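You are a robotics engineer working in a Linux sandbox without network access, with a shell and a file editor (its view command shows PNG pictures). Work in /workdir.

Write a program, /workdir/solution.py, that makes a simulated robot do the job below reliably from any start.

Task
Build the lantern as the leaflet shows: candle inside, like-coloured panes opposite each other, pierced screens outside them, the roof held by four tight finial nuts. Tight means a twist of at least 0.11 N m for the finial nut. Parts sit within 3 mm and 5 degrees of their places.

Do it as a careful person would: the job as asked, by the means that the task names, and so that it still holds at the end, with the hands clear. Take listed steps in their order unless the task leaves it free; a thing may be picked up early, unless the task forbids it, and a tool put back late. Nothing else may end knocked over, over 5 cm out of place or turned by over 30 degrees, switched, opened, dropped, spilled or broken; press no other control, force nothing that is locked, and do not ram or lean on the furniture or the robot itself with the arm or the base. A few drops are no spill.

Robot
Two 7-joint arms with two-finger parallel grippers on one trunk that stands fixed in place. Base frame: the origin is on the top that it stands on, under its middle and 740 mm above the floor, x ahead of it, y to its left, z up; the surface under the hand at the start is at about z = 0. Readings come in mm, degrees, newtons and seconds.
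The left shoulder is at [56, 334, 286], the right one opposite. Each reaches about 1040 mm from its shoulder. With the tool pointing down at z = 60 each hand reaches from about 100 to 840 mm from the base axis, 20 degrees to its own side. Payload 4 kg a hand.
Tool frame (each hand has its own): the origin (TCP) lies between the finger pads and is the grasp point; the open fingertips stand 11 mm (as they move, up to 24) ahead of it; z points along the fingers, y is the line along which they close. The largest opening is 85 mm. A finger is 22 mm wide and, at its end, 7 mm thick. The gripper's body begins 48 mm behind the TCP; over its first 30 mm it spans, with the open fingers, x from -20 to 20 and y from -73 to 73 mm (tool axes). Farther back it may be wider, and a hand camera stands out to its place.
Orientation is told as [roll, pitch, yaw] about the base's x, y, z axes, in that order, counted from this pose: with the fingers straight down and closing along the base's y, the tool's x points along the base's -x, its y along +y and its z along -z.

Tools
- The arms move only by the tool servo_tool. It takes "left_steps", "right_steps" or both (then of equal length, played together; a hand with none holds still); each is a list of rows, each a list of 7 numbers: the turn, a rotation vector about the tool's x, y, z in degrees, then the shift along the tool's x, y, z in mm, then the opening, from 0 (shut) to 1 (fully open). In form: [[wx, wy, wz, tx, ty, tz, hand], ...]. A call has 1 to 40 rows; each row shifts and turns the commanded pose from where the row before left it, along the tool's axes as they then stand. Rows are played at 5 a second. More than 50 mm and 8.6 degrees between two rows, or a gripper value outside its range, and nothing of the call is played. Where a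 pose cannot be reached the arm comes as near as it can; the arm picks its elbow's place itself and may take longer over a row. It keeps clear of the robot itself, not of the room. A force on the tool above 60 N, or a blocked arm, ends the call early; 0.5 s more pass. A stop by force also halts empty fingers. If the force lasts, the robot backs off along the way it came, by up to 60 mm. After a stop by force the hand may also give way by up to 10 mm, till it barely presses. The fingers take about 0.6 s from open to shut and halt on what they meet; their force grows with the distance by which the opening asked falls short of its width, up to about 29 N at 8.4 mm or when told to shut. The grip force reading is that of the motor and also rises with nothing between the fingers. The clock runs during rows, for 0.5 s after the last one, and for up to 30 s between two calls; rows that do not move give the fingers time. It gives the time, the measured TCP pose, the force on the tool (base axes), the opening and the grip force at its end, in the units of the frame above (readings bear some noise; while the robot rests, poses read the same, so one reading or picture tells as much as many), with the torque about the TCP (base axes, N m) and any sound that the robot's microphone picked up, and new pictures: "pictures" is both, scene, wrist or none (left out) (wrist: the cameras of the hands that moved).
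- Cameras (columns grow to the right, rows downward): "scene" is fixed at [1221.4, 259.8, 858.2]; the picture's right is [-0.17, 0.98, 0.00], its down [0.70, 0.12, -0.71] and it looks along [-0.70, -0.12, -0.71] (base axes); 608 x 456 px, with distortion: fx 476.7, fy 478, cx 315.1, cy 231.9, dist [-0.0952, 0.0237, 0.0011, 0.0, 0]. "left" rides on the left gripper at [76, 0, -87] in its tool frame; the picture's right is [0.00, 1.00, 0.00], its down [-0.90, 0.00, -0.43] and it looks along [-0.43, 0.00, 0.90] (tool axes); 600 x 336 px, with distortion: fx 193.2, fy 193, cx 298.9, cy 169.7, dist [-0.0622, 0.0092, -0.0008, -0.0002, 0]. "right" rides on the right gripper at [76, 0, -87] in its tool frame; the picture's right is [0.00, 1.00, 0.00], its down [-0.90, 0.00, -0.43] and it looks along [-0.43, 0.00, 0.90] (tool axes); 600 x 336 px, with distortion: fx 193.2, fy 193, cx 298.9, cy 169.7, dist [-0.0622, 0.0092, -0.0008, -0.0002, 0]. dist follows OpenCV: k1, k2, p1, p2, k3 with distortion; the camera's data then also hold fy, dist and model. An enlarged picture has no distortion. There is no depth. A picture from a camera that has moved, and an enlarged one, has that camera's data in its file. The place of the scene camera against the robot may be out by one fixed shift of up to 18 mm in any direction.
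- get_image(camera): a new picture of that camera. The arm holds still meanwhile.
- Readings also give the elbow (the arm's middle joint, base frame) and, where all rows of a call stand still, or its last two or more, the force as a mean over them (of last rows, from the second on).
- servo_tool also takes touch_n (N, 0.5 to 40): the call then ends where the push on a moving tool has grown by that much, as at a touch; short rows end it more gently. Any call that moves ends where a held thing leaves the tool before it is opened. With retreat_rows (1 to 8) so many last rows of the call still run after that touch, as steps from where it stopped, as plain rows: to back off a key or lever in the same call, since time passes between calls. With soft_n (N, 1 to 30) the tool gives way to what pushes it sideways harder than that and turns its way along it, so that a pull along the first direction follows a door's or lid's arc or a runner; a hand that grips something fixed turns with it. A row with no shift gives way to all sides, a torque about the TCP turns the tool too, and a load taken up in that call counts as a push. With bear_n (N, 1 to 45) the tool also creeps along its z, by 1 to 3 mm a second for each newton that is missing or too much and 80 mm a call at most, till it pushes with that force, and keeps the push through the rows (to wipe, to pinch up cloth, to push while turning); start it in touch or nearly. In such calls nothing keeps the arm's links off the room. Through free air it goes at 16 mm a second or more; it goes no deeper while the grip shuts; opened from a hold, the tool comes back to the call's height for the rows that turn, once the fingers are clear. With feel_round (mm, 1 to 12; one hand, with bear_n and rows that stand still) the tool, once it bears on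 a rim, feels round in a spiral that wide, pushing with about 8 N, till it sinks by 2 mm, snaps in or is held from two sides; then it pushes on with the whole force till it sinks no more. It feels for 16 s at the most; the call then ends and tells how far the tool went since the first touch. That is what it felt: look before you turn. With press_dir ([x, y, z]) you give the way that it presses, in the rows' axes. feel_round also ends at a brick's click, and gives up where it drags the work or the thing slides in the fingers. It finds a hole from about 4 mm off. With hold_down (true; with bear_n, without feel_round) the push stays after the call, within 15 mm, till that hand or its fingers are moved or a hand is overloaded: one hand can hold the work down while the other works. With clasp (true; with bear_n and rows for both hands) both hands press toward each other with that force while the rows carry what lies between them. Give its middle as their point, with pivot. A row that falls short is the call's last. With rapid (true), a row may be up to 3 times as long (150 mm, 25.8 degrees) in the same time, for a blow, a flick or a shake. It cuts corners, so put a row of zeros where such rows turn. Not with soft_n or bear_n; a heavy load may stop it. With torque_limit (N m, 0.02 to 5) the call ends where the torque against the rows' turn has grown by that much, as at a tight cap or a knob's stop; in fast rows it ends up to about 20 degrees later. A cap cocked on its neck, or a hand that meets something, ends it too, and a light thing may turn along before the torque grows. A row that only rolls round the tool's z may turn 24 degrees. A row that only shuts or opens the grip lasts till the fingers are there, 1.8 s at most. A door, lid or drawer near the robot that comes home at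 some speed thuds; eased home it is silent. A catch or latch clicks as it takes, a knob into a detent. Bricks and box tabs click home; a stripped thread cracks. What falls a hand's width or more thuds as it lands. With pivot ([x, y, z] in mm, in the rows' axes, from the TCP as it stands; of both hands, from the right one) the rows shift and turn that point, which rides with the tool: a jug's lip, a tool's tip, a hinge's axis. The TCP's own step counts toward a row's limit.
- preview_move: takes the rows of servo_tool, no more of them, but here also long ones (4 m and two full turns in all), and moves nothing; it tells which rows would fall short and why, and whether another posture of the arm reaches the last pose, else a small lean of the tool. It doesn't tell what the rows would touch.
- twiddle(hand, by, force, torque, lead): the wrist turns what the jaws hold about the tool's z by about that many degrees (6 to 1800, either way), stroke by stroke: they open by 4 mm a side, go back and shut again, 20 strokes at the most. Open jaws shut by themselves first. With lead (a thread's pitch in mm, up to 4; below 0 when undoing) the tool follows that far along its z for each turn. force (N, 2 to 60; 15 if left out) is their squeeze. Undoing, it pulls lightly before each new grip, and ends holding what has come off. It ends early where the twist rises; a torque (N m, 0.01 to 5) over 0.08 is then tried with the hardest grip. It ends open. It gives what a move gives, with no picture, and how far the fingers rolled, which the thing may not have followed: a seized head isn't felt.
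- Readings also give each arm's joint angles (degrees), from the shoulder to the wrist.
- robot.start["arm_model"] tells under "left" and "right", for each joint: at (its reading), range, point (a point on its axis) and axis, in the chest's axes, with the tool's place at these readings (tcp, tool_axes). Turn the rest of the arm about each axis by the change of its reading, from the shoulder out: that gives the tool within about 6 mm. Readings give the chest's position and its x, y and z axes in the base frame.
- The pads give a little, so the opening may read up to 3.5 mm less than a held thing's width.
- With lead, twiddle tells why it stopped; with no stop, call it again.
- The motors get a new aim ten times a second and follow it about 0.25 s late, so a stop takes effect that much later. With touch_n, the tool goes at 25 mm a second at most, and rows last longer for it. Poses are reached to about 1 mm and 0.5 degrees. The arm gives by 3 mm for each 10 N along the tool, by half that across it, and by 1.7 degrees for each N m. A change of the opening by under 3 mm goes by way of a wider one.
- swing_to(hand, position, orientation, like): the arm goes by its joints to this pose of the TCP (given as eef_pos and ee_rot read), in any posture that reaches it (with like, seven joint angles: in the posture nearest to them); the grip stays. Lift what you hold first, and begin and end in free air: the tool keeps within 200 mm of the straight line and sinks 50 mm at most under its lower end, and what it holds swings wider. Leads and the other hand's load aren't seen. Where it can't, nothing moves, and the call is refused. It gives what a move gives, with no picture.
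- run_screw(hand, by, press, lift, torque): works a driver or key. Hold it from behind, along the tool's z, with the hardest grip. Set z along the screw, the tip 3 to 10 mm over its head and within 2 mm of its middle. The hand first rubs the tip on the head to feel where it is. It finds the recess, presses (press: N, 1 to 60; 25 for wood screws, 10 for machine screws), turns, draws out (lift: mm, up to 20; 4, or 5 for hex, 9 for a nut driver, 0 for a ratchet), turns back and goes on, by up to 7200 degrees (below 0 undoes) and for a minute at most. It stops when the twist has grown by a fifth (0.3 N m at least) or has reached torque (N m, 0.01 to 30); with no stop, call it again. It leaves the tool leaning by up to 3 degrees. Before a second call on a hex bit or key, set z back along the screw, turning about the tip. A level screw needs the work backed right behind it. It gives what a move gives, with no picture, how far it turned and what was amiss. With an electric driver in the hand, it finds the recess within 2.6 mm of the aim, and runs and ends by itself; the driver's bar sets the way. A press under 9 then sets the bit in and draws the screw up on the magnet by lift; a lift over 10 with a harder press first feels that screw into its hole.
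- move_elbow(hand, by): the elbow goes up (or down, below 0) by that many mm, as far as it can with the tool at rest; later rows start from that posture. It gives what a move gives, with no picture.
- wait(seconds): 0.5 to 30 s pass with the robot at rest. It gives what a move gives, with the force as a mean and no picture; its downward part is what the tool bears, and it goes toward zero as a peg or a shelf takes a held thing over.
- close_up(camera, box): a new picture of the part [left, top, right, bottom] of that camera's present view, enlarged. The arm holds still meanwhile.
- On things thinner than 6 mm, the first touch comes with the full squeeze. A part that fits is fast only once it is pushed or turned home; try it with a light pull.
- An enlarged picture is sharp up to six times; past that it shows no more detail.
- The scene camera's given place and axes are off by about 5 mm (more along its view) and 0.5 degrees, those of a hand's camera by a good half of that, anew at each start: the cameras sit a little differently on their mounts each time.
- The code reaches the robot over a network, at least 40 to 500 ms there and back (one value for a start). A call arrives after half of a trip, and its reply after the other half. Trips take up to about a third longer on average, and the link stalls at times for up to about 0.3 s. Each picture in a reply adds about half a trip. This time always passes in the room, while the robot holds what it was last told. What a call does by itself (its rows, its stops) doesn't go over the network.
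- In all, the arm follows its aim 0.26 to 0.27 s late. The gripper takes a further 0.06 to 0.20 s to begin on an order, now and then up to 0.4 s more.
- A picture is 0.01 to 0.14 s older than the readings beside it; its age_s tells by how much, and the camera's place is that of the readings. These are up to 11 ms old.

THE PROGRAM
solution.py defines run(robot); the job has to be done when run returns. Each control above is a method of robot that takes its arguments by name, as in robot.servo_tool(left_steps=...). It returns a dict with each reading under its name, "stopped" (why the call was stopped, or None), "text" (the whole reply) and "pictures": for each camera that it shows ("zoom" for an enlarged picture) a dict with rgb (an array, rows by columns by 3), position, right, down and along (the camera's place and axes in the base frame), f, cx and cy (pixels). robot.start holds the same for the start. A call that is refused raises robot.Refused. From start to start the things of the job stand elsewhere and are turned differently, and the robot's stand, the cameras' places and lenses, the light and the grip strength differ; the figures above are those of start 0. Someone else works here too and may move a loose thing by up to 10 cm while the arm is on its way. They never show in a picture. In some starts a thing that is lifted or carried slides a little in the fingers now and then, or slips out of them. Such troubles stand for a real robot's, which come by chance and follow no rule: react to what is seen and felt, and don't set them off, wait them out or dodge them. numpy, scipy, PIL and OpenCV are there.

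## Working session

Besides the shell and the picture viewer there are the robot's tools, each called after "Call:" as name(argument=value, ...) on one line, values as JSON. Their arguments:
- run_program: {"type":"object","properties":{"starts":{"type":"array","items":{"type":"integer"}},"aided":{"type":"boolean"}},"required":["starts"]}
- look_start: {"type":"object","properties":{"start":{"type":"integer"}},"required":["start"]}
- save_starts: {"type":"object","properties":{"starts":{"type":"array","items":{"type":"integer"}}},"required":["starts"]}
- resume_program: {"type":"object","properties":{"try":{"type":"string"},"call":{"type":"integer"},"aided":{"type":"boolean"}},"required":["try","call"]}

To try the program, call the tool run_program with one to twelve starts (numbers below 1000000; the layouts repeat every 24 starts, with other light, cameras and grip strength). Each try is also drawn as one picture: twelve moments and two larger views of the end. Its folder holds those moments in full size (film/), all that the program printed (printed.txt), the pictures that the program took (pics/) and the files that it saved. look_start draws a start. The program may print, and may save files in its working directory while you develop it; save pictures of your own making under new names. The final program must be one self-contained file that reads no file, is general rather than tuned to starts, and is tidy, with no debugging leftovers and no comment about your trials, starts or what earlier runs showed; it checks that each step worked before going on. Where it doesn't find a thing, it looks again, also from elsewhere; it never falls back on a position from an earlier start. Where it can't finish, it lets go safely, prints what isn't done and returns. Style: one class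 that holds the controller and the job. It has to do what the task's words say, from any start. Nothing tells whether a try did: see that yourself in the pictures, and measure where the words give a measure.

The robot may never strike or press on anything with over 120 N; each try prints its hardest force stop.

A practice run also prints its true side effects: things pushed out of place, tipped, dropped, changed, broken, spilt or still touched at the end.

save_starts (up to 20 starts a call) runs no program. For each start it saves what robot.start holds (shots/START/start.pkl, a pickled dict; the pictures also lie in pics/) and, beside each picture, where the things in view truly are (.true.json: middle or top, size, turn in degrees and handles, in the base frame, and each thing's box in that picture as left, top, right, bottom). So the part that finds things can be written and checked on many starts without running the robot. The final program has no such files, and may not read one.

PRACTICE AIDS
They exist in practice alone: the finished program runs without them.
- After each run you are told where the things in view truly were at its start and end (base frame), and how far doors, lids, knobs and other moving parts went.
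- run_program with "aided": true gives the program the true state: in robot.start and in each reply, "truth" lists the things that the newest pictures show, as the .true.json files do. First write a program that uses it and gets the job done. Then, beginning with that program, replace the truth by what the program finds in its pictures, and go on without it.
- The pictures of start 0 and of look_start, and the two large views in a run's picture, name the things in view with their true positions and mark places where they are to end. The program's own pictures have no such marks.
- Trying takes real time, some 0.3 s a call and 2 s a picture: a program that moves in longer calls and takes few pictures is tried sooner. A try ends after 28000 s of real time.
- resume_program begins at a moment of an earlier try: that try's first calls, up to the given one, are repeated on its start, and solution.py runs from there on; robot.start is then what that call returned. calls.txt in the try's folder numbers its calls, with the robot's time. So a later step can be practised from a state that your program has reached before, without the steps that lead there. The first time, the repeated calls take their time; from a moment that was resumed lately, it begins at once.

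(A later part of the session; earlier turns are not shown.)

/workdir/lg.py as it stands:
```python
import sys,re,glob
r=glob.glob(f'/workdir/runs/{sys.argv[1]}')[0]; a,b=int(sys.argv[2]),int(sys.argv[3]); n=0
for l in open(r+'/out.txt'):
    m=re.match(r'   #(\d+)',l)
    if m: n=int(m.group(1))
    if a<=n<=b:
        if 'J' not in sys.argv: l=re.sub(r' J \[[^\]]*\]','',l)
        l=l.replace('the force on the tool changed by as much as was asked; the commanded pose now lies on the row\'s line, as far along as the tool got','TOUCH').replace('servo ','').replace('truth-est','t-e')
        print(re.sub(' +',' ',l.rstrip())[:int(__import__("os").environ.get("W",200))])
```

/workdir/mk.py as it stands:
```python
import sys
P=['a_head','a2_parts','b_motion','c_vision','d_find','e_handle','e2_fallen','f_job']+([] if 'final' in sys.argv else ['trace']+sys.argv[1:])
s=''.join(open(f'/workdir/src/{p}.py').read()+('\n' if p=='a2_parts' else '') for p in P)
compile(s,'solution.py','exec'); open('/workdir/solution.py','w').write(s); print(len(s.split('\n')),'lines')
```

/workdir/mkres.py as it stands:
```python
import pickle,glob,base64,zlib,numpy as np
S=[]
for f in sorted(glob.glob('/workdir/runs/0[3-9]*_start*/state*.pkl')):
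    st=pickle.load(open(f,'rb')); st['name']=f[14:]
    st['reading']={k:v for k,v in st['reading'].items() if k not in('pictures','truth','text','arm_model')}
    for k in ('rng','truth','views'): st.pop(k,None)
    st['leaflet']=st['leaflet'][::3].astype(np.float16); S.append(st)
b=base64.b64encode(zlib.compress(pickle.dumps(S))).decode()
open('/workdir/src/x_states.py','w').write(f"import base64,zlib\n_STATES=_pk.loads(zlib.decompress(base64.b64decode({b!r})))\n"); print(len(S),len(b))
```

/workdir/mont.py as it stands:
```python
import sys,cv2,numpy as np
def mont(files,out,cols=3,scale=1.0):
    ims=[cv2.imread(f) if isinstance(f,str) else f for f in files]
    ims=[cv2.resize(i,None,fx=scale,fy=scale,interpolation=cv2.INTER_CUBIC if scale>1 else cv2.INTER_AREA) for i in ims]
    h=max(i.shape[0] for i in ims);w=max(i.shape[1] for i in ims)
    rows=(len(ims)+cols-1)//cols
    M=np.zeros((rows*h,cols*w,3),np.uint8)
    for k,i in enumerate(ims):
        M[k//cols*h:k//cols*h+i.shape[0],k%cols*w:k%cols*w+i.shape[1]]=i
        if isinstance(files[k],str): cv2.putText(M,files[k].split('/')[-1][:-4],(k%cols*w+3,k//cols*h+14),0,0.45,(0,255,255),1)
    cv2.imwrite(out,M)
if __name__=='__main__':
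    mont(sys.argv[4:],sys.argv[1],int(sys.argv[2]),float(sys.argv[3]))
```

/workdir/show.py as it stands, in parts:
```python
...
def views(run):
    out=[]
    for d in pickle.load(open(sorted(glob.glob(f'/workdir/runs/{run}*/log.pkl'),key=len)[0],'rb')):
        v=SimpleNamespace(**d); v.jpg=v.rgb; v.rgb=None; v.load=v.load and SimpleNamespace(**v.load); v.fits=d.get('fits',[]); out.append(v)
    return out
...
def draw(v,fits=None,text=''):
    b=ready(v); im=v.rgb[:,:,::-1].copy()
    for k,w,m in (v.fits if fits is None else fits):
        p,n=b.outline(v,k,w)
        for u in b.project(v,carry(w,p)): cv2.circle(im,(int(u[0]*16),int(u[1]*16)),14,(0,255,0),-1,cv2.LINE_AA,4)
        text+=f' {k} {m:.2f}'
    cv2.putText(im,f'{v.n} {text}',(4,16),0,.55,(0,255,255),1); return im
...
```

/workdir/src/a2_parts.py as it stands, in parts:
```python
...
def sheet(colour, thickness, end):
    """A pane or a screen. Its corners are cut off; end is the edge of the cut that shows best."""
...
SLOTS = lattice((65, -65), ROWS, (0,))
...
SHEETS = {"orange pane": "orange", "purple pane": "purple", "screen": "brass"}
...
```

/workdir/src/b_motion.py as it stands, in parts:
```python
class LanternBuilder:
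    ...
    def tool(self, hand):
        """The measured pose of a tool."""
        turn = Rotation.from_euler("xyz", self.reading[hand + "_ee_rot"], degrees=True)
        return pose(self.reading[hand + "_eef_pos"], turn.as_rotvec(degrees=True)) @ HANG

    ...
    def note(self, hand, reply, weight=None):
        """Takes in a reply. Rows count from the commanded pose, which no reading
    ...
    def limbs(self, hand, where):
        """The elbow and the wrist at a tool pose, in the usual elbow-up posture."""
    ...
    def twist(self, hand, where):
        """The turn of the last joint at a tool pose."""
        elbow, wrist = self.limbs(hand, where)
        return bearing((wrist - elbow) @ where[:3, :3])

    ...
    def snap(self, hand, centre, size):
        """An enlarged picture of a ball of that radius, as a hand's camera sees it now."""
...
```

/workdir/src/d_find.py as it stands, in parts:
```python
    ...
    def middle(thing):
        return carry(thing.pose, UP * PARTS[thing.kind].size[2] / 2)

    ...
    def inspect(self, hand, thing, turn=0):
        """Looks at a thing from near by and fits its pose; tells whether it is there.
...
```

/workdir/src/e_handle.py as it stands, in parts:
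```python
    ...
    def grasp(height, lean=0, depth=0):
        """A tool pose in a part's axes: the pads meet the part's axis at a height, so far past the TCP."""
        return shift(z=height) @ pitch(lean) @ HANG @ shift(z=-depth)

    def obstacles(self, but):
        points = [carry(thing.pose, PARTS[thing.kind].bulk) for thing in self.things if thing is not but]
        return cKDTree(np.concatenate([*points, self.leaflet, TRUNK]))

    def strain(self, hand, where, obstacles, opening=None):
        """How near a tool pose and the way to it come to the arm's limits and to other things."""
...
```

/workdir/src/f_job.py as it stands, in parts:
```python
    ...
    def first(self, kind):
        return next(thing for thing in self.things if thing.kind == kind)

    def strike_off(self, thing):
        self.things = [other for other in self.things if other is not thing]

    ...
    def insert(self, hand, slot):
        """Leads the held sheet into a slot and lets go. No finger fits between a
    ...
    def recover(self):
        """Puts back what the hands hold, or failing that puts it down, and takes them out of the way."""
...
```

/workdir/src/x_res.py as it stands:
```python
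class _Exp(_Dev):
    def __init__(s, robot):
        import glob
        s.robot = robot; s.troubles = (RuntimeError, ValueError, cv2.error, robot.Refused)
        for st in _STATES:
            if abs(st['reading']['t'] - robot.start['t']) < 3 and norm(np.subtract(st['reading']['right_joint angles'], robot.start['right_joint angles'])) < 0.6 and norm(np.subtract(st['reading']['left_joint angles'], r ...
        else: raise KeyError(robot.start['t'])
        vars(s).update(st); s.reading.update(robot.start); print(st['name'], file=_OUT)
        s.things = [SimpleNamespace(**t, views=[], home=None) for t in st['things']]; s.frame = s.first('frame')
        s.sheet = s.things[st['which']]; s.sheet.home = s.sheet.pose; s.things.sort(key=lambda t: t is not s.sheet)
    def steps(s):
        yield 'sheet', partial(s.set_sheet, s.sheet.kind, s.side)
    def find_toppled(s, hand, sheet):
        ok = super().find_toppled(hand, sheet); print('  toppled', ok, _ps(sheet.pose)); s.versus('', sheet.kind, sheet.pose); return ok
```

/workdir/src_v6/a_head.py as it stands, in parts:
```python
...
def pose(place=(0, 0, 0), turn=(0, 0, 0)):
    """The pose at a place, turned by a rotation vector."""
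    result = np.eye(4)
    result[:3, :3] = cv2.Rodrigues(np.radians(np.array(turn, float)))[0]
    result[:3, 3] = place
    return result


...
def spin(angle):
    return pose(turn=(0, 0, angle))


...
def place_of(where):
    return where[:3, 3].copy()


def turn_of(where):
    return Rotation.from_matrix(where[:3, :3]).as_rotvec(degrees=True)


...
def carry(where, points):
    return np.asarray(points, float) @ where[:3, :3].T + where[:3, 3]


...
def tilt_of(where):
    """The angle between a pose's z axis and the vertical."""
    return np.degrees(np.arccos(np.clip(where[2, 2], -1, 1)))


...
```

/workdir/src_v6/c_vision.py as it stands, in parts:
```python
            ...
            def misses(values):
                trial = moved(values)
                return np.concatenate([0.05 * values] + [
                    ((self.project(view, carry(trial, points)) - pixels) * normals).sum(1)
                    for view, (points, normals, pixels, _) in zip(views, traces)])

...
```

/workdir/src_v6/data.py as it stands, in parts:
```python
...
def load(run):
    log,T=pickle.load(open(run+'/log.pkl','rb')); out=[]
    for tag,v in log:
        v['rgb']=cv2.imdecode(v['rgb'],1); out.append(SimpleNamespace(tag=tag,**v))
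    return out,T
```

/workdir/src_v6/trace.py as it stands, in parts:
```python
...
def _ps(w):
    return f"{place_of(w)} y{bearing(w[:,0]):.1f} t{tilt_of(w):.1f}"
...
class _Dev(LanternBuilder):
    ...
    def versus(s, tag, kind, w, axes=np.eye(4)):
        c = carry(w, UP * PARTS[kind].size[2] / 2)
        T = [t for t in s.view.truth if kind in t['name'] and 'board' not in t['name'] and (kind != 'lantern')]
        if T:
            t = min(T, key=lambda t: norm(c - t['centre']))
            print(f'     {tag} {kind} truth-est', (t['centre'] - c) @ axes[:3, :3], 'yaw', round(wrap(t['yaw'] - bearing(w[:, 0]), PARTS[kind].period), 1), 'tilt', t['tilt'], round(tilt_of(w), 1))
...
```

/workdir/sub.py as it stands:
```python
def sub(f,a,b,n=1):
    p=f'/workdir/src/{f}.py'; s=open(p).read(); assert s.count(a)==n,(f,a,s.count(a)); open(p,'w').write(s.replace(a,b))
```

View /workdir/runs/032_start1/film.png

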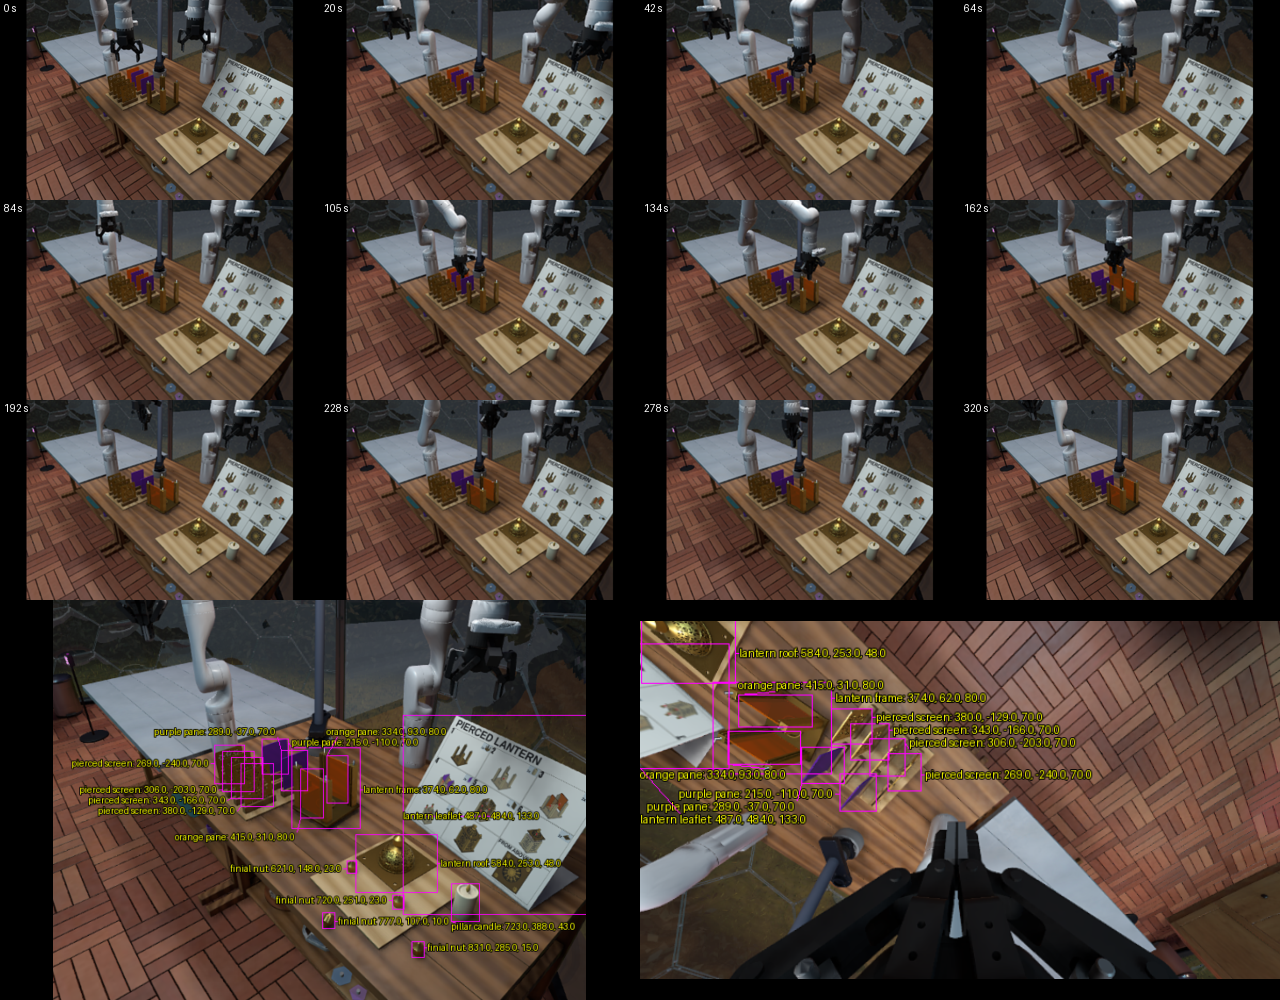

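```bash
cd /workdir && rm src/x_states.py src/x_res.py mkres.py && cat > src/x_fall.py <<'EOF'
class _Exp(_Dev):
    SKIP = False
    def build(s):
        S = list(super().steps()); s.doom = False
        s.rng = np.random.default_rng(_SEED + int(abs(s.robot.start['left_eef_pos'][0]) * 100 + s.robot.start['pictures']['left']['f'] * 1000))
        S[0][1](); s.strike_off(s.first('candle'))
        doomed = [2 + s.rng.integers(4), 6 + s.rng.integers(4), 2 + s.rng.integers(8)]
        for i in range(2, max(doomed) + 1):
            name, step = S[i]; s.doom = i in doomed
            for k in range(5):
                try:
                    step()
                    if k: print('OK', name, 'after', k, file=_OUT)
                    break
                except s.troubles as e:
                    print(name, e); s.recover()
                    if 'no finger' in str(e) or 'not found' in str(e): k = 4
                    if k == 4:
                        print('FAILED', name, file=_OUT); s.strike_off(s.first(step.args[0])); break
    def find(s, hand, thing):
        if thing.kind in SHEETS and thing.home is not None:
            if not s.inspect(hand, thing): raise RuntimeError('not found')
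        else: super().find(hand, thing)
    def follow(s, hand, path):
        if not (s.doom and s.load[hand]): return super().follow(hand, path)
        s.doom = False; k = s.rng.integers(1, 5); steps = [inv(a) @ b for a, b in zip(path, path[1:k + 4])]
        rows = [[*turn_of(t).tolist(), *place_of(t).tolist(), 0.0 if i < k else 0.1] for i, t in enumerate(steps)]
        s.note(hand, s.robot.servo_tool(right_steps=rows)); s.load[hand] = None
        raise RuntimeError('practice drop')
    def find_toppled(s, hand, sheet):
        home = sheet.home; ok = super().find_toppled(hand, sheet); print('  toppled', ok, _ps(sheet.pose)); s.versus('', sheet.kind, sheet.pose)
        T = [t for t in s.view.truth if sheet.kind in t['name'] and t['tilt'] > 3]
        print('  toppled', ok, s.robot.n, sheet.kind, [(t['tilt'], t.get('foot_top_z'), round(norm(t['centre'] - s.middle(sheet)))) for t in T], file=_OUT); return ok
    def pinch_up(s, sheet):
        w = sheet.pose
        try: return super().pinch_up(sheet)
        finally:
            if s.misses: print('  pinch at', place_of(sheet.hold), 'slant %.0f tilt %.0f' % (np.degrees(np.arcsin((inv(w) @ s.misses[-1])[1, 2])), 180 - tilt_of(s.misses[-1])), s.robot.n, file=_OUT)
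    def rise(s, hand, by, **k):
        if _sys._getframe(1).f_code.co_name != 'pinch_up': return super().rise(hand, by, **k)
        s.peek(hand); r = super().rise(hand, by, **k); s.peek(hand); return r
    def peek(s, hand):
        s.snap(hand, carry(s.tool(hand), (0, 0, 40)), 90)
_SEED = 0
EOF
python3 - <<'EOF'
from sub import sub
sub('trace',"if _sys._getframe(1).f_code.co_qualname.startswith('LanternBuilder.locate'): return m","if _sys._getframe(1).f_code.co_qualname.startswith('LanternBuilder.locate') or kind == 'toppled' and m < 0.45 and 'find_' in _sys._getframe(1).f_code.co_qualname: return m")
EOF
python3 mk.py x_fall
```

```text
1437 lines
```

Call:
run_program(starts=[0,1,13,18], aided=true)

```text
start 0: the program ran to its end; ended at 482 s after 183 calls; force stops 0; side effects: none; picture: runs/033_start0/film.png
truly, at the start (base frame, mm): lantern frame middle [372.0, 148.0, 80.0], turned -17.0 degrees; pierced screen middle [281.0, -242.0, 70.0], turned -42.0 degrees; pierced screen middle [316.0, -203.0, 70.0], turned -42.0 degrees; pierced screen middle [351.0, -164.0, 70.0], turned -42.0 degrees; pierced screen middle [386.0, -126.0, 70.0], turned -42.0 degrees; orange pane middle [185.0, -154.0, 70.0], turned -42.0 degrees; purple pane middle [220.0, -115.0, 70.0], turned -42.0 degrees; orange pane middle [255.0, -77.0, 70.0], turned -42.0 degrees; purple pane middle [290.0, -38.0, 70.0], turned -42.0 degrees; pillar candle middle [726.0, 308.0, 51.0], turned -8.0 degrees; lantern roof middle [572.0, 276.0, 48.0], turned -139.0 degrees; finial nut middle [558.0, 141.0, 15.0], turned 70.0 degrees; finial nut middle [603.0, 2.0, 15.0], turned -34.0 degrees; finial nut middle [755.0, 163.0, 23.0], turned 25.0 degrees; finial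 nut middle [785.0, 102.0, 15.0], turned 142.0 degrees; lantern sheet board middle [286.0, -139.0, 15.0], turned 48.0 degrees
truly, at the end (base frame, mm): lantern frame middle [372.0, 148.0, 80.0], turned -17.0 degrees; pierced screen middle [281.0, -241.0, 70.0], turned -42.0 degrees; pierced screen middle [316.0, -203.0, 70.0], turned -42.0 degrees; pierced screen middle [350.0, -166.0, 70.0], turned -42.0 degrees; pierced screen middle [369.0, -143.0, 83.0], turned -42.0 degrees; orange pane middle [185.0, -154.0, 70.0], turned -42.0 degrees; purple pane middle [386.0, 197.0, 80.0], turned 163.0 degrees; orange pane middle [324.0, 163.0, 80.0], turned -107.0 degrees; purple pane middle [347.0, 5.0, 7.0], turned -42.0 degrees; pillar candle middle [726.0, 308.0, 51.0], turned -8.0 degrees; lantern roof middle [572.0, 276.0, 48.0], turned -139.0 degrees; finial nut middle [558.0, 141.0, 15.0], turned 70.0 degrees; finial nut middle [603.0, 2.0, 15.0], turned -34.0 degrees; finial nut middle [755.0, 163.0, 23.0], turned 25.0 degrees; finial nut middle [785.0, 102.0, 15.0], turned 142.0 degrees; lantern leaflet middle [498.0, 502.0, 133.0], turned 52.0 degrees
TROUBLE 70 the orange pane can't be taken where it is
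  toppled False 80 orange pane []
TROUBLE 82 the orange pane can't be taken where it is
  toppled False 92 orange pane []
TROUBLE 94 the orange pane can't be taken where it is
  toppled False 104 orange pane []
TROUBLE 106 the orange pane can't be taken where it is
  toppled False 116 orange pane []
TROUBLE 118 the orange pane can't be taken where it is
FAILED orange pane 2
TROUBLE 129 practice drop
  toppled True 139 purple pane [(88, [8.0, 21.0], 1)]
TROUBLE 139 no finger gets under the purple pane
FAILED purple pane 1
TROUBLE 169 practice drop
  toppled False 179 screen [(31, [30.0, 137.0], 26)]
TROUBLE 181 not found
FAILED screen 1
   #183 482s servo r [340.0, -368.7, 376.6] [0.2, -0.1, -179.8] o 85.0 F [-0.5, -0.2, -0.3] J [-17  -4  -8  98   0  86   9] 183 calls

start 1: the program ran to its end; ended at 631 s after 237 calls; force stops 0; side effects: none; picture: runs/033_start1/film.png
truly, at the start (base frame, mm): lantern frame middle [374.0, 62.0, 80.0], turned 142.0 degrees; pierced screen middle [269.0, -240.0, 70.0], turned -45.0 degrees; pierced screen middle [306.0, -203.0, 70.0], turned -45.0 degrees; pierced screen middle [343.0, -166.0, 70.0], turned -45.0 degrees; pierced screen middle [380.0, -129.0, 70.0], turned -45.0 degrees; orange pane middle [178.0, -147.0, 70.0], turned -45.0 degrees; purple pane middle [215.0, -110.0, 70.0], turned -45.0 degrees; orange pane middle [252.0, -73.0, 70.0], turned -45.0 degrees; purple pane middle [289.0, -37.0, 70.0], turned -45.0 degrees; pillar candle middle [723.0, 388.0, 43.0], turned 26.0 degrees; lantern roof middle [584.0, 253.0, 48.0], turned -139.0 degrees; finial nut middle [621.0, 148.0, 23.0], turned -164.0 degrees; finial nut middle [777.0, 107.0, 10.0], turned 125.0 degrees; finial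 nut middle [720.0, 251.0, 23.0], turned 136.0 degrees; finial nut middle [831.0, 285.0, 15.0], turned -144.0 degrees; lantern sheet board middle [279.0, -138.0, 15.0], turned 45.0 degrees
truly, at the end (base frame, mm): lantern frame middle [374.0, 62.0, 80.0], turned 142.0 degrees; pierced screen middle [268.0, -240.0, 70.0], turned -45.0 degrees; pierced screen middle [305.0, -204.0, 70.0], turned -45.0 degrees; pierced screen middle [342.0, -167.0, 70.0], turned -45.0 degrees; pierced screen middle [433.0, -76.0, 12.0], turned 22.0 degrees; orange pane middle [178.0, -147.0, 70.0], turned -45.0 degrees; purple pane middle [405.0, 103.0, 80.0], turned -38.0 degrees; orange pane middle [333.0, 94.0, 80.0], turned -128.0 degrees; purple pane middle [297.0, -30.0, 44.0], turned -45.0 degrees; pillar candle middle [723.0, 388.0, 43.0], turned 26.0 degrees; lantern roof middle [584.0, 253.0, 48.0], turned -139.0 degrees; finial nut middle [621.0, 148.0, 23.0], turned -164.0 degrees; finial nut middle [777.0, 107.0, 10.0], turned 125.0 degrees; finial nut middle [720.0, 251.0, 23.0], turned 136.0 degrees; finial nut middle [831.0, 285.0, 15.0], turned -144.0 degrees; lantern leaflet middle [487.0, 484.0, 133.0], turned 36.0 degrees
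TROUBLE 69 the orange pane can't be taken where it is
  toppled False 79 orange pane []
TROUBLE 81 the orange pane can't be taken where it is
  toppled False 91 orange pane []
TROUBLE 93 the orange pane can't be taken where it is
  toppled False 103 orange pane []
TROUBLE 105 the orange pane can't be taken where it is
  toppled False 115 orange pane []
TROUBLE 117 the orange pane can't be taken where it is
FAILED orange pane 2
TROUBLE 132 the purple pane does not sit in its slot
  toppled False 142 purple pane [(57, [9.0, 79.0], 76)]
TROUBLE 144 not found
FAILED purple pane 1
TROUBLE 174 practice drop
  toppled False 184 screen [(85, [0.0, 24.0], 96)]
TROUBLE 188 the screen has been moved
  toppled False 198 screen [(85, [0.0, 24.0], 95)]
TROUBLE 207 the fingers missed the screen
  toppled False 217 screen [(85, [0.0, 24.0], 96)]
TROUBLE 221 the screen has been moved
  toppled False 231 screen [(85, [0.0, 24.0], 96)]
TROUBLE 235 the screen has been moved
FAILED screen 1
   #237 631s servo r [337.3, -366.7, 376.3] [-0.2, -0.1, 179.9] o 25.2 F [-0.1, -0.2, 0.8] J [22 -6 26 99  2 87  4] 237 calls

start 13: the program ran to its end; ended at 778 s after 291 calls; force stops 0; side effects: lantern pane2 on the floor; picture: runs/033_start13/film.png
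truly, at the start (base frame, mm): lantern frame middle [385.0, 108.0, 80.0], turned 129.0 degrees; pierced screen middle [273.0, -236.0, 70.0], turned -42.0 degrees; pierced screen middle [308.0, -197.0, 70.0], turned -42.0 degrees; pierced screen middle [343.0, -159.0, 70.0], turned -42.0 degrees; pierced screen middle [378.0, -120.0, 70.0], turned -42.0 degrees; orange pane middle [178.0, -147.0, 70.0], turned -42.0 degrees; purple pane middle [213.0, -109.0, 70.0], turned -42.0 degrees; orange pane middle [248.0, -70.0, 70.0], turned -42.0 degrees; purple pane middle [283.0, -32.0, 70.0], turned -42.0 degrees; pillar candle middle [696.0, 410.0, 43.0], turned 176.0 degrees; lantern roof middle [586.0, 260.0, 48.0], turned -137.0 degrees; finial nut middle [553.0, 1.0, 15.0], turned 168.0 degrees; finial nut middle [643.0, 31.0, 15.0], turned -65.0 degrees; finial nut middle [759.0, 122.0, 11.0], turned 39.0 degrees; finial nut middle [722.0, 307.0, 23.0], turned 153.0 degrees; lantern leaflet middle [470.0, 523.0, 133.0], turned 62.0 degrees
truly, at the end (base frame, mm): lantern frame middle [385.0, 108.0, 80.0], turned 129.0 degrees; pierced screen middle [297.0, -215.0, 70.0], turned -33.0 degrees; pierced screen middle [324.0, -175.0, 70.0], turned -33.0 degrees; pierced screen middle [347.0, -132.0, 48.0], turned -33.0 degrees; pierced screen middle [385.0, -86.0, 70.0], turned -33.0 degrees; orange pane middle [189.0, -146.0, 70.0], turned -34.0 degrees; purple pane middle [424.0, 141.0, 80.0], turned -51.0 degrees; orange pane middle [600.0, -319.0, -738.0], turned -7.0 degrees; purple pane middle [345.0, 77.0, 80.0], turned -51.0 degrees; pillar candle middle [696.0, 410.0, 43.0], turned 176.0 degrees; lantern roof middle [586.0, 260.0, 48.0], turned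 -137.0 degrees; finial nut middle [553.0, 1.0, 15.0], turned 168.0 degrees; finial nut middle [643.0, 31.0, 15.0], turned -65.0 degrees; finial nut middle [759.0, 122.0, 11.0], turned 39.0 degrees; finial nut middle [722.0, 307.0, 23.0], turned 153.0 degrees; lantern leaflet middle [470.0, 523.0, 133.0], turned 62.0 degrees
TROUBLE 58 practice drop
  toppled True 68 orange pane [(50, [8.0, 91.0], 5)]
  pinch at [-43.4   0.   44.5] slant -42 tilt 36 75
TROUBLE 75 the fingers missed the orange pane
  toppled False 90 orange pane [(90, [-740.0, -737.0], 899)]
TROUBLE 92 not found
FAILED orange pane 1
TROUBLE 97 the orange pane can't be taken where it is
  toppled False 107 orange pane [(90, [-740.0, -737.0], 927)]
TROUBLE 109 the orange pane can't be taken where it is
  toppled False 119 orange pane [(90, [-740.0, -737.0], 924)]
TROUBLE 121 the orange pane can't be taken where it is
  toppled False 131 orange pane [(90, [-740.0, -737.0], 923)]
TROUBLE 133 the orange pane can't be taken where it is
  toppled False 143 orange pane [(90, [-740.0, -737.0], 922)]
TROUBLE 145 the orange pane can't be taken where it is
FAILED orange pane 2
TROUBLE 207 the screen can't be taken where it is
  toppled False 217 screen []
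TROUBLE 219 the screen can't be taken where it is
  toppled False 229 screen []
TROUBLE 231 the screen can't be taken where it is
  toppled False 241 screen []
TROUBLE 243 the screen can't be taken where it is
  toppled False 253 screen []
TROUBLE 255 the screen can't be taken where it is
FAILED screen 1
TROUBLE 277 practice drop
  toppled False 287 screen [(51, [8.0, 88.0], 25)]
TROUBLE 289 not found
FAILED screen 2
   #291 778s servo r [340.3, -368.4, 375.8] [0.0, 0.1, -179.9] o 84.8 F [0.2, -0.9, 0.5] J [-3 -4  4 98  0 86  8] 291 calls

start 18: the program ran to its end; ended at 781 s after 253 calls; force stops 2, the hardest at 75 N; side effects: lantern screen3 on the floor; picture: runs/033_start18/film.png
truly, at the start (base frame, mm): lantern frame middle [450.0, 45.0, 80.0], turned -102.0 degrees; pierced screen middle [267.0, -234.0, 70.0], turned -44.0 degrees; pierced screen middle [303.0, -196.0, 70.0], turned -44.0 degrees; pierced screen middle [339.0, -159.0, 70.0], turned -44.0 degrees; pierced screen middle [375.0, -122.0, 70.0], turned -44.0 degrees; orange pane middle [174.0, -142.0, 70.0], turned -44.0 degrees; purple pane middle [210.0, -105.0, 70.0], turned -44.0 degrees; orange pane middle [247.0, -68.0, 70.0], turned -44.0 degrees; purple pane middle [283.0, -30.0, 70.0], turned -44.0 degrees; pillar candle middle [677.0, 351.0, 51.0], turned -88.0 degrees; lantern roof middle [572.0, 243.0, 48.0], turned -132.0 degrees; finial nut middle [572.0, -21.0, 15.0], turned 159.0 degrees; finial nut middle [740.0, 76.0, 15.0], turned -71.0 degrees; finial nut middle [723.0, 200.0, 23.0], turned -132.0 degrees; finial nut middle [695.0, 274.0, 23.0], turned 12.0 degrees; lantern sheet board middle [275.0, -132.0, 15.0], turned 46.0 degrees
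truly, at the end (base frame, mm): lantern frame middle [450.0, 45.0, 80.0], turned -102.0 degrees; pierced screen middle [266.0, -234.0, 70.0], turned -44.0 degrees; pierced screen middle [303.0, -197.0, 70.0], turned -44.0 degrees; pierced screen middle [339.0, -159.0, 70.0], turned -44.0 degrees; pierced screen middle [2394.0, -173.0, -739.0], turned -133.0 degrees; orange pane middle [174.0, -142.0, 70.0], turned -44.0 degrees; purple pane middle [461.0, 96.0, 80.0], turned 168.0 degrees; orange pane middle [401.0, 56.0, 80.0], turned -102.0 degrees; purple pane middle [441.0, -4.0, 80.0], turned 168.0 degrees; pillar candle middle [677.0, 351.0, 51.0], turned -88.0 degrees; lantern roof middle [572.0, 243.0, 48.0], turned -132.0 degrees; finial nut middle [572.0, -21.0, 15.0], turned 159.0 degrees; finial nut middle [740.0, 76.0, 15.0], turned -71.0 degrees; finial nut middle [723.0, 200.0, 23.0], turned -132.0 degrees; finial nut middle [695.0, 274.0, 23.0], turned 12.0 degrees; lantern leaflet middle [485.0, 479.0, 133.0], turned 50.0 degrees
TROUBLE 69 the orange pane can't be taken where it is
  toppled False 79 orange pane []
TROUBLE 81 the orange pane can't be taken where it is
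  toppled False 91 orange pane []
TROUBLE 93 the orange pane can't be taken where it is
  toppled False 103 orange pane []
TROUBLE 105 the orange pane can't be taken where it is
  toppled False 115 orange pane []
TROUBLE 117 the orange pane can't be taken where it is
FAILED orange pane 2
TROUBLE 166 practice drop
  toppled False 176 screen [(96, [18.0, 33.0], 79)]
TROUBLE 180 the screen has been moved
  toppled False 190 screen [(96, [18.0, 33.0], 80)]
TROUBLE 199 the fingers missed the screen
  toppled False 209 screen [(96, [18.0, 33.0], 80)]
TROUBLE 218 the fingers missed the screen
  toppled True 228 screen [(96, [18.0, 33.0], 54)]
  pinch at [-52.8   0.   52.8] slant -50 tilt 40 237
TROUBLE 242 the screen can't be made out in the fingers
FAILED screen 1
   #253 781s servo r [340.0, -369.4, 376.8] [0.3, 0.1, -179.8] o 26.2 F [0.4, 0.6, -0.2] J [44 -8 44 99  6 87  1] stops so far: 2, the hardest at 75 N 253 calls
```

```bash
cd /workdir; python3 lg.py 033_start13 58 80; echo; python3 lg.py 033_start18 226 253
```

```text
 #58 120s r [258.4, -50.4, 303.6] [0.1, 0.1, -60.4] o 8.0 F [-0.2, -0.7, -0.4]
orange pane 1 practice drop
 #59 121s l [438.5, 400.5, 375.5] [-0.3, 0.1, 179.9] o 85.3 F [0.6, -0.4, -0.2]
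 #60 126s r [338.4, -369.2, 376.0] [0.2, 0.1, 179.8] o 0.0 F [-0.4, 0.1, 0.3]
STEP set_sheet ['orange pane', 0] # 60 cpu 15
 #61 129s r [305.9, -154.0, 314.8] [0.1, -0.2, -144.4] o 84.7 F [0.2, -0.2, 0.4]
 #63 131s r [374.2, -69.2, 313.9] [0.1, -0.1, -140.5] o 84.7 F [-0.7, 0.6, 1.0]
 #65 134s r [208.6, 50.3, 315.0] [0.1, 0.0, -111.6] o 84.7 F [-1.0, -1.5, 0.2]
 #67 136s r [149.6, -40.4, 312.8] [-0.1, 0.0, -107.5] o 84.7 F [0.5, -0.3, -0.1]
 match #62 toppled 0.80 [287.5 -27.7 89.1] y-41.9 t126.6
 match #64 toppled 0.60 [287.5 -27.7 89.1] y-41.9 t126.6
 toppled True [287.5 -27.7 89.1] y-41.9 t126.6
 orange pane t-e [-2.2 -3.4 -3.1] yaw -0.1 tilt 50 126.6
 #69 158s l [440.2, 400.0, 375.5] [-0.3, 0.1, 179.9] o 85.3 F [0.7, 0.7, -0.7]
 #70 164s r [211.0, -13.5, 117.2] [-33.4, -12.7, 29.4] o 44.4 F [1.1, 0.3, -0.2]
 #71 168s r [237.1, -37.3, 68.9] [-33.4, -12.7, 29.3] o 44.4 F [0.3, -0.2, -0.3]
 #72 169s r [236.6, -37.6, 71.0] [-34.3, -13.4, 28.4] o 30.7 F [-2.0, -0.9, 3.8]
 #74 175s r [237.0, -37.1, 151.1] [-33.4, -12.7, 28.3] o 7.0 F [-1.7, -1.9, -2.6]
orange pane 1 the fingers missed the orange pane
 #76 176s l [440.1, 400.0, 375.6] [0.2, 0.2, 179.9] o 85.3 F [-0.8, 0.1, 0.4]
 #77 184s r [342.2, -367.8, 377.5] [0.5, 0.0, -179.4] o 3.2 F [0.5, 0.1, -0.2]
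it found no way there; nothing moved
 #79 186s r [342.2, -367.9, 377.3] [0.0, -0.1, -179.4] o 3.2 F [0.5, -0.5, -0.2]
it found no way there; nothing moved

 #227 669s r [275.9, -49.0, 312.4] [0.4, 0.2, -127.9] o 85.1 F [-0.6, 0.3, 1.2]
 match #222 toppled 0.61 [419.2 -85.1 27.5] y132.3 t95.8
 match #224 toppled 0.59 [419.2 -85.1 27.5] y132.3 t95.8
 match #226 toppled 0.50 [419.2 -85.1 27.5] y132.3 t95.8
 match #228 toppled 0.53 [419.2 -85.1 27.5] y132.3 t95.8
 match #222 toppled 0.53 [413.6 -90.5 28.3] y132.6 t95.6
 match #224 toppled 0.53 [413.6 -90.5 28.3] y132.6 t95.6
 match #226 toppled 0.47 [413.6 -90.5 28.3] y132.6 t95.6
 match #228 toppled 0.48 [413.6 -90.5 28.3] y132.6 t95.6
 toppled True [419.2 -85.1 27.5] y132.3 t95.8
 screen t-e [-39.8 -36.5 4.7] yaw 0.7 tilt 96 95.8
 #229 678s l [439.9, 400.7, 375.4] [0.1, 0.0, -179.7] o 85.3 F [-0.5, 0.5, -0.6]
 #230 682s r [514.2, -105.6, 199.6] [-39.9, -2.2, -133.3] o 31.5 F [-0.2, -0.4, 0.2]
 #231 683s move_ r [514.2, -105.5, 199.8] [-39.9, -2.2, -133.3] o 31.5 F [0.5, -0.3, -0.2] right hand out of reach, approached as far as the arm can: row 1
 #232 685s r [519.5, -104.6, 78.9] [-40.1, -5.7, -137.3] o 31.5 F [0.0, 0.3, -0.3]
 #233 689s r [490.1, -79.5, 32.9] [-40.2, -5.7, -137.7] o 31.5 F [-0.2, 0.0, -0.2]
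 #234 691s r [491.6, -78.9, 37.8] [-41.2, -5.5, -137.7] o 15.2 F [0.8, -1.7, 7.5]
 #236 698s r [488.9, -79.2, 129.9] [-40.1, -5.6, -137.7] o 2.6 F [-1.0, 0.6, -0.3]
 #238 705s r [430.0, -35.1, 341.7] [0.2, -49.9, 90.2] o 2.6 F [0.4, -0.6, 0.0]
 #239 709s l [302.1, 78.8, 393.9] [0.0, -39.9, -89.6] o 26.0 F [-0.4, 0.6, 0.1]
 #241 713s l [560.4, 79.2, 394.2] [-0.2, -40.1, -89.6] o 26.0 F [0.0, 0.9, -0.2]
 match #240 toppled 0.18 [431.9 16.9 277. ] y-94.2 t10.7
 match #242 toppled 0.21 [431.9 16.9 277. ] y-94.2 t10.7
screen 1 the screen can't be made out in the fingers
 #243 718s l [440.1, 400.6, 374.6] [0.0, -0.1, -179.9] o 26.0 F [-0.3, -0.3, -0.7]
 #244 732s r [432.3, -17.6, 329.4] [42.3, -9.2, -68.8] o 2.6 F [0.3, 0.3, -0.9]
 #245 738s r [435.3, 1.3, 317.7] [-90.7, -11.1, 42.0] o 2.6 F [0.0, -0.5, 0.1]
 #246 739s move_ r [435.3, 1.3, 317.8] [-90.7, -11.1, 42.0] o 2.6 F [0.2, -0.1, -0.2] right hand out of reach, approached as far as the arm can: row 1
 #247 741s r [438.3, -1.8, 199.5] [-86.4, -0.3, 41.5] o 2.6 F [-0.1, -0.5, 1.1] stops so far: 1, the hardest at 75 N | stopped in row 5 (right hand): the force on the tool passed its limit at 75 N (th
the right arm was stopped on its way
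 #248 758s r [440.4, -1.6, 198.4] [-85.5, 0.2, 43.7] o 2.6 F [-1.3, 0.1, 6.0] stops so far: 2, the hardest at 75 N | stopped in row 4 (right hand): the force on the tool passed its limit at 69 N (the 
the right arm was stopped on its way
 #249 759s r [440.6, -1.8, 198.2] [-85.3, 0.2, 43.7] o 2.6 F [0.6, 1.0, 3.7] stops so far: 2, the hardest at 75 N | stopped in row 2 (right hand): TOUCH
 #250 761s r [442.7, -4.5, 200.8] [-85.1, 0.1, 43.5] o 24.9 F [2.1, -4.3, 7.9] heard: thud | stops so far: 2, the hardest at 75 N
 #251 764s r [398.6, 41.1, 201.8] [-85.7, 0.1, 43.5] o 26.2 F [0.2, 0.2, -0.1] heard: thud, thud, thud | stops so far: 2, the hardest at 75 N
 #252 780s r [340.6, -365.2, 375.7] [0.6, 0.4, -177.6] o 26.2 F [-0.9, -0.4, -0.3] stops so far: 2, the hardest at 75 N
 #253 781s r [340.0, -369.4, 376.8] [0.3, 0.1, -179.8] o 26.2 F [0.4, 0.6, -0.2] stops so far: 2, the hardest at 75 N
```

```bash
cd /workdir && cat > /tmp/f6.py <<'EOF'
import sys; sys.path.insert(0,'/workdir')
from show import *
ims=[]
for a in sys.argv[3:]:
    r,rng=a.split(':'); lo,hi=map(int,rng.split('-'))
    for v in views(r):
        if lo<=v.n<=hi: ims.append(draw(v,v.fits[-1:],r[4:]))
mont(ims,'/workdir/pics/m.png',int(sys.argv[1]),float(sys.argv[2]))
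EOF
python3 /tmp/f6.py 4 0.75 033_start13:60-76 033_start18:220-243
```

```text
(no output)
```

View /workdir/pics/m.png

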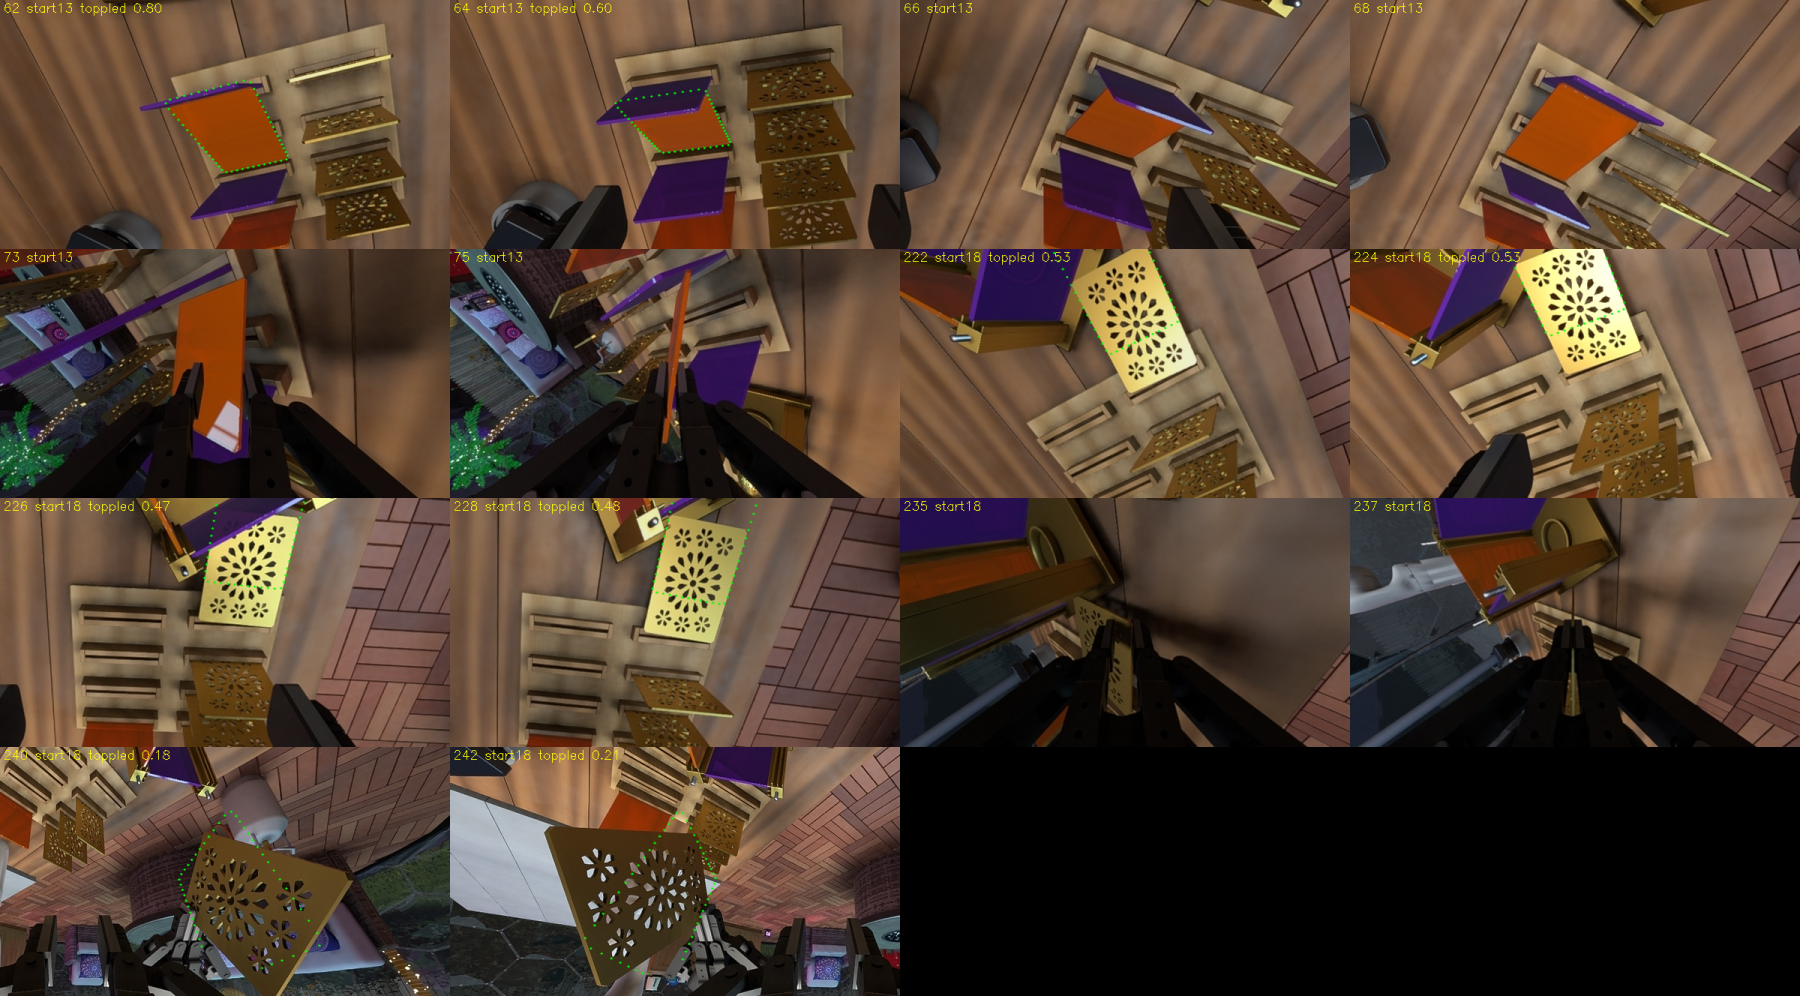

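```bash
cd /workdir && cat > /tmp/f7.py <<'EOF'
import sys; sys.path.insert(0,'/workdir'); sys.path.insert(0,'/tmp')
from show import *
for v in views('033_start13'):
    if v.n in (68,73,75,84): print(v.n,[(t['name'][:6],t['centre'],t['yaw']) for t in v.truth if 'board' in t['name'] or 'purple' in t['name']])
st=pickle.load(open('/workdir/runs/031_start0/state117.pkl','rb'))
b=LanternBuilder.__new__(LanternBuilder); vars(b).update(st); b.things=[SimpleNamespace(**t) for t in st['things']]
w=b.things[0].pose@pose(SLOTS[0]); print(place_of(w)); 
for f in (0,180):
    t=w@spin(f)@b.grasp(105); e,wr=b.limbs('right',t); print(norm(wr-b.shoulder['right']), b.twist('right',t), b.strain('right',t,b.obstacles(None),26), b.strain('right',t,b.obstacles(None)))
EOF
python3 /tmp/f7.py
```

```text
68 [('purple', [213.0, -109.0, 70.0], -42.0), ('purple', [284.0, -30.0, 70.0], -42.0)]
73 [('purple', [213.0, -109.0, 70.0], -42.0), ('purple', [284.0, -30.0, 70.0], -42.0), ('lanter', [278.0, -133.0, 15.0], 48.0)]
75 [('purple', [219.0, -102.0, 70.0], -35.0), ('purple', [280.0, -12.0, 70.0], -35.0), ('lanter', [288.0, -116.0, 15.0], 55.0)]
84 [('purple', [217.0, -103.0, 70.0], -33.0), ('purple', [275.0, -16.0, 70.0], -34.0), ('lanter', [285.0, -117.0, 15.0], 57.0)]
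[290.38 -38.64   8.  ]
395.5890119500036 -121.53761725237415 inf 0.40156503488647954
395.5890119500037 58.46238274762581 inf 0.0010873554912523202
```

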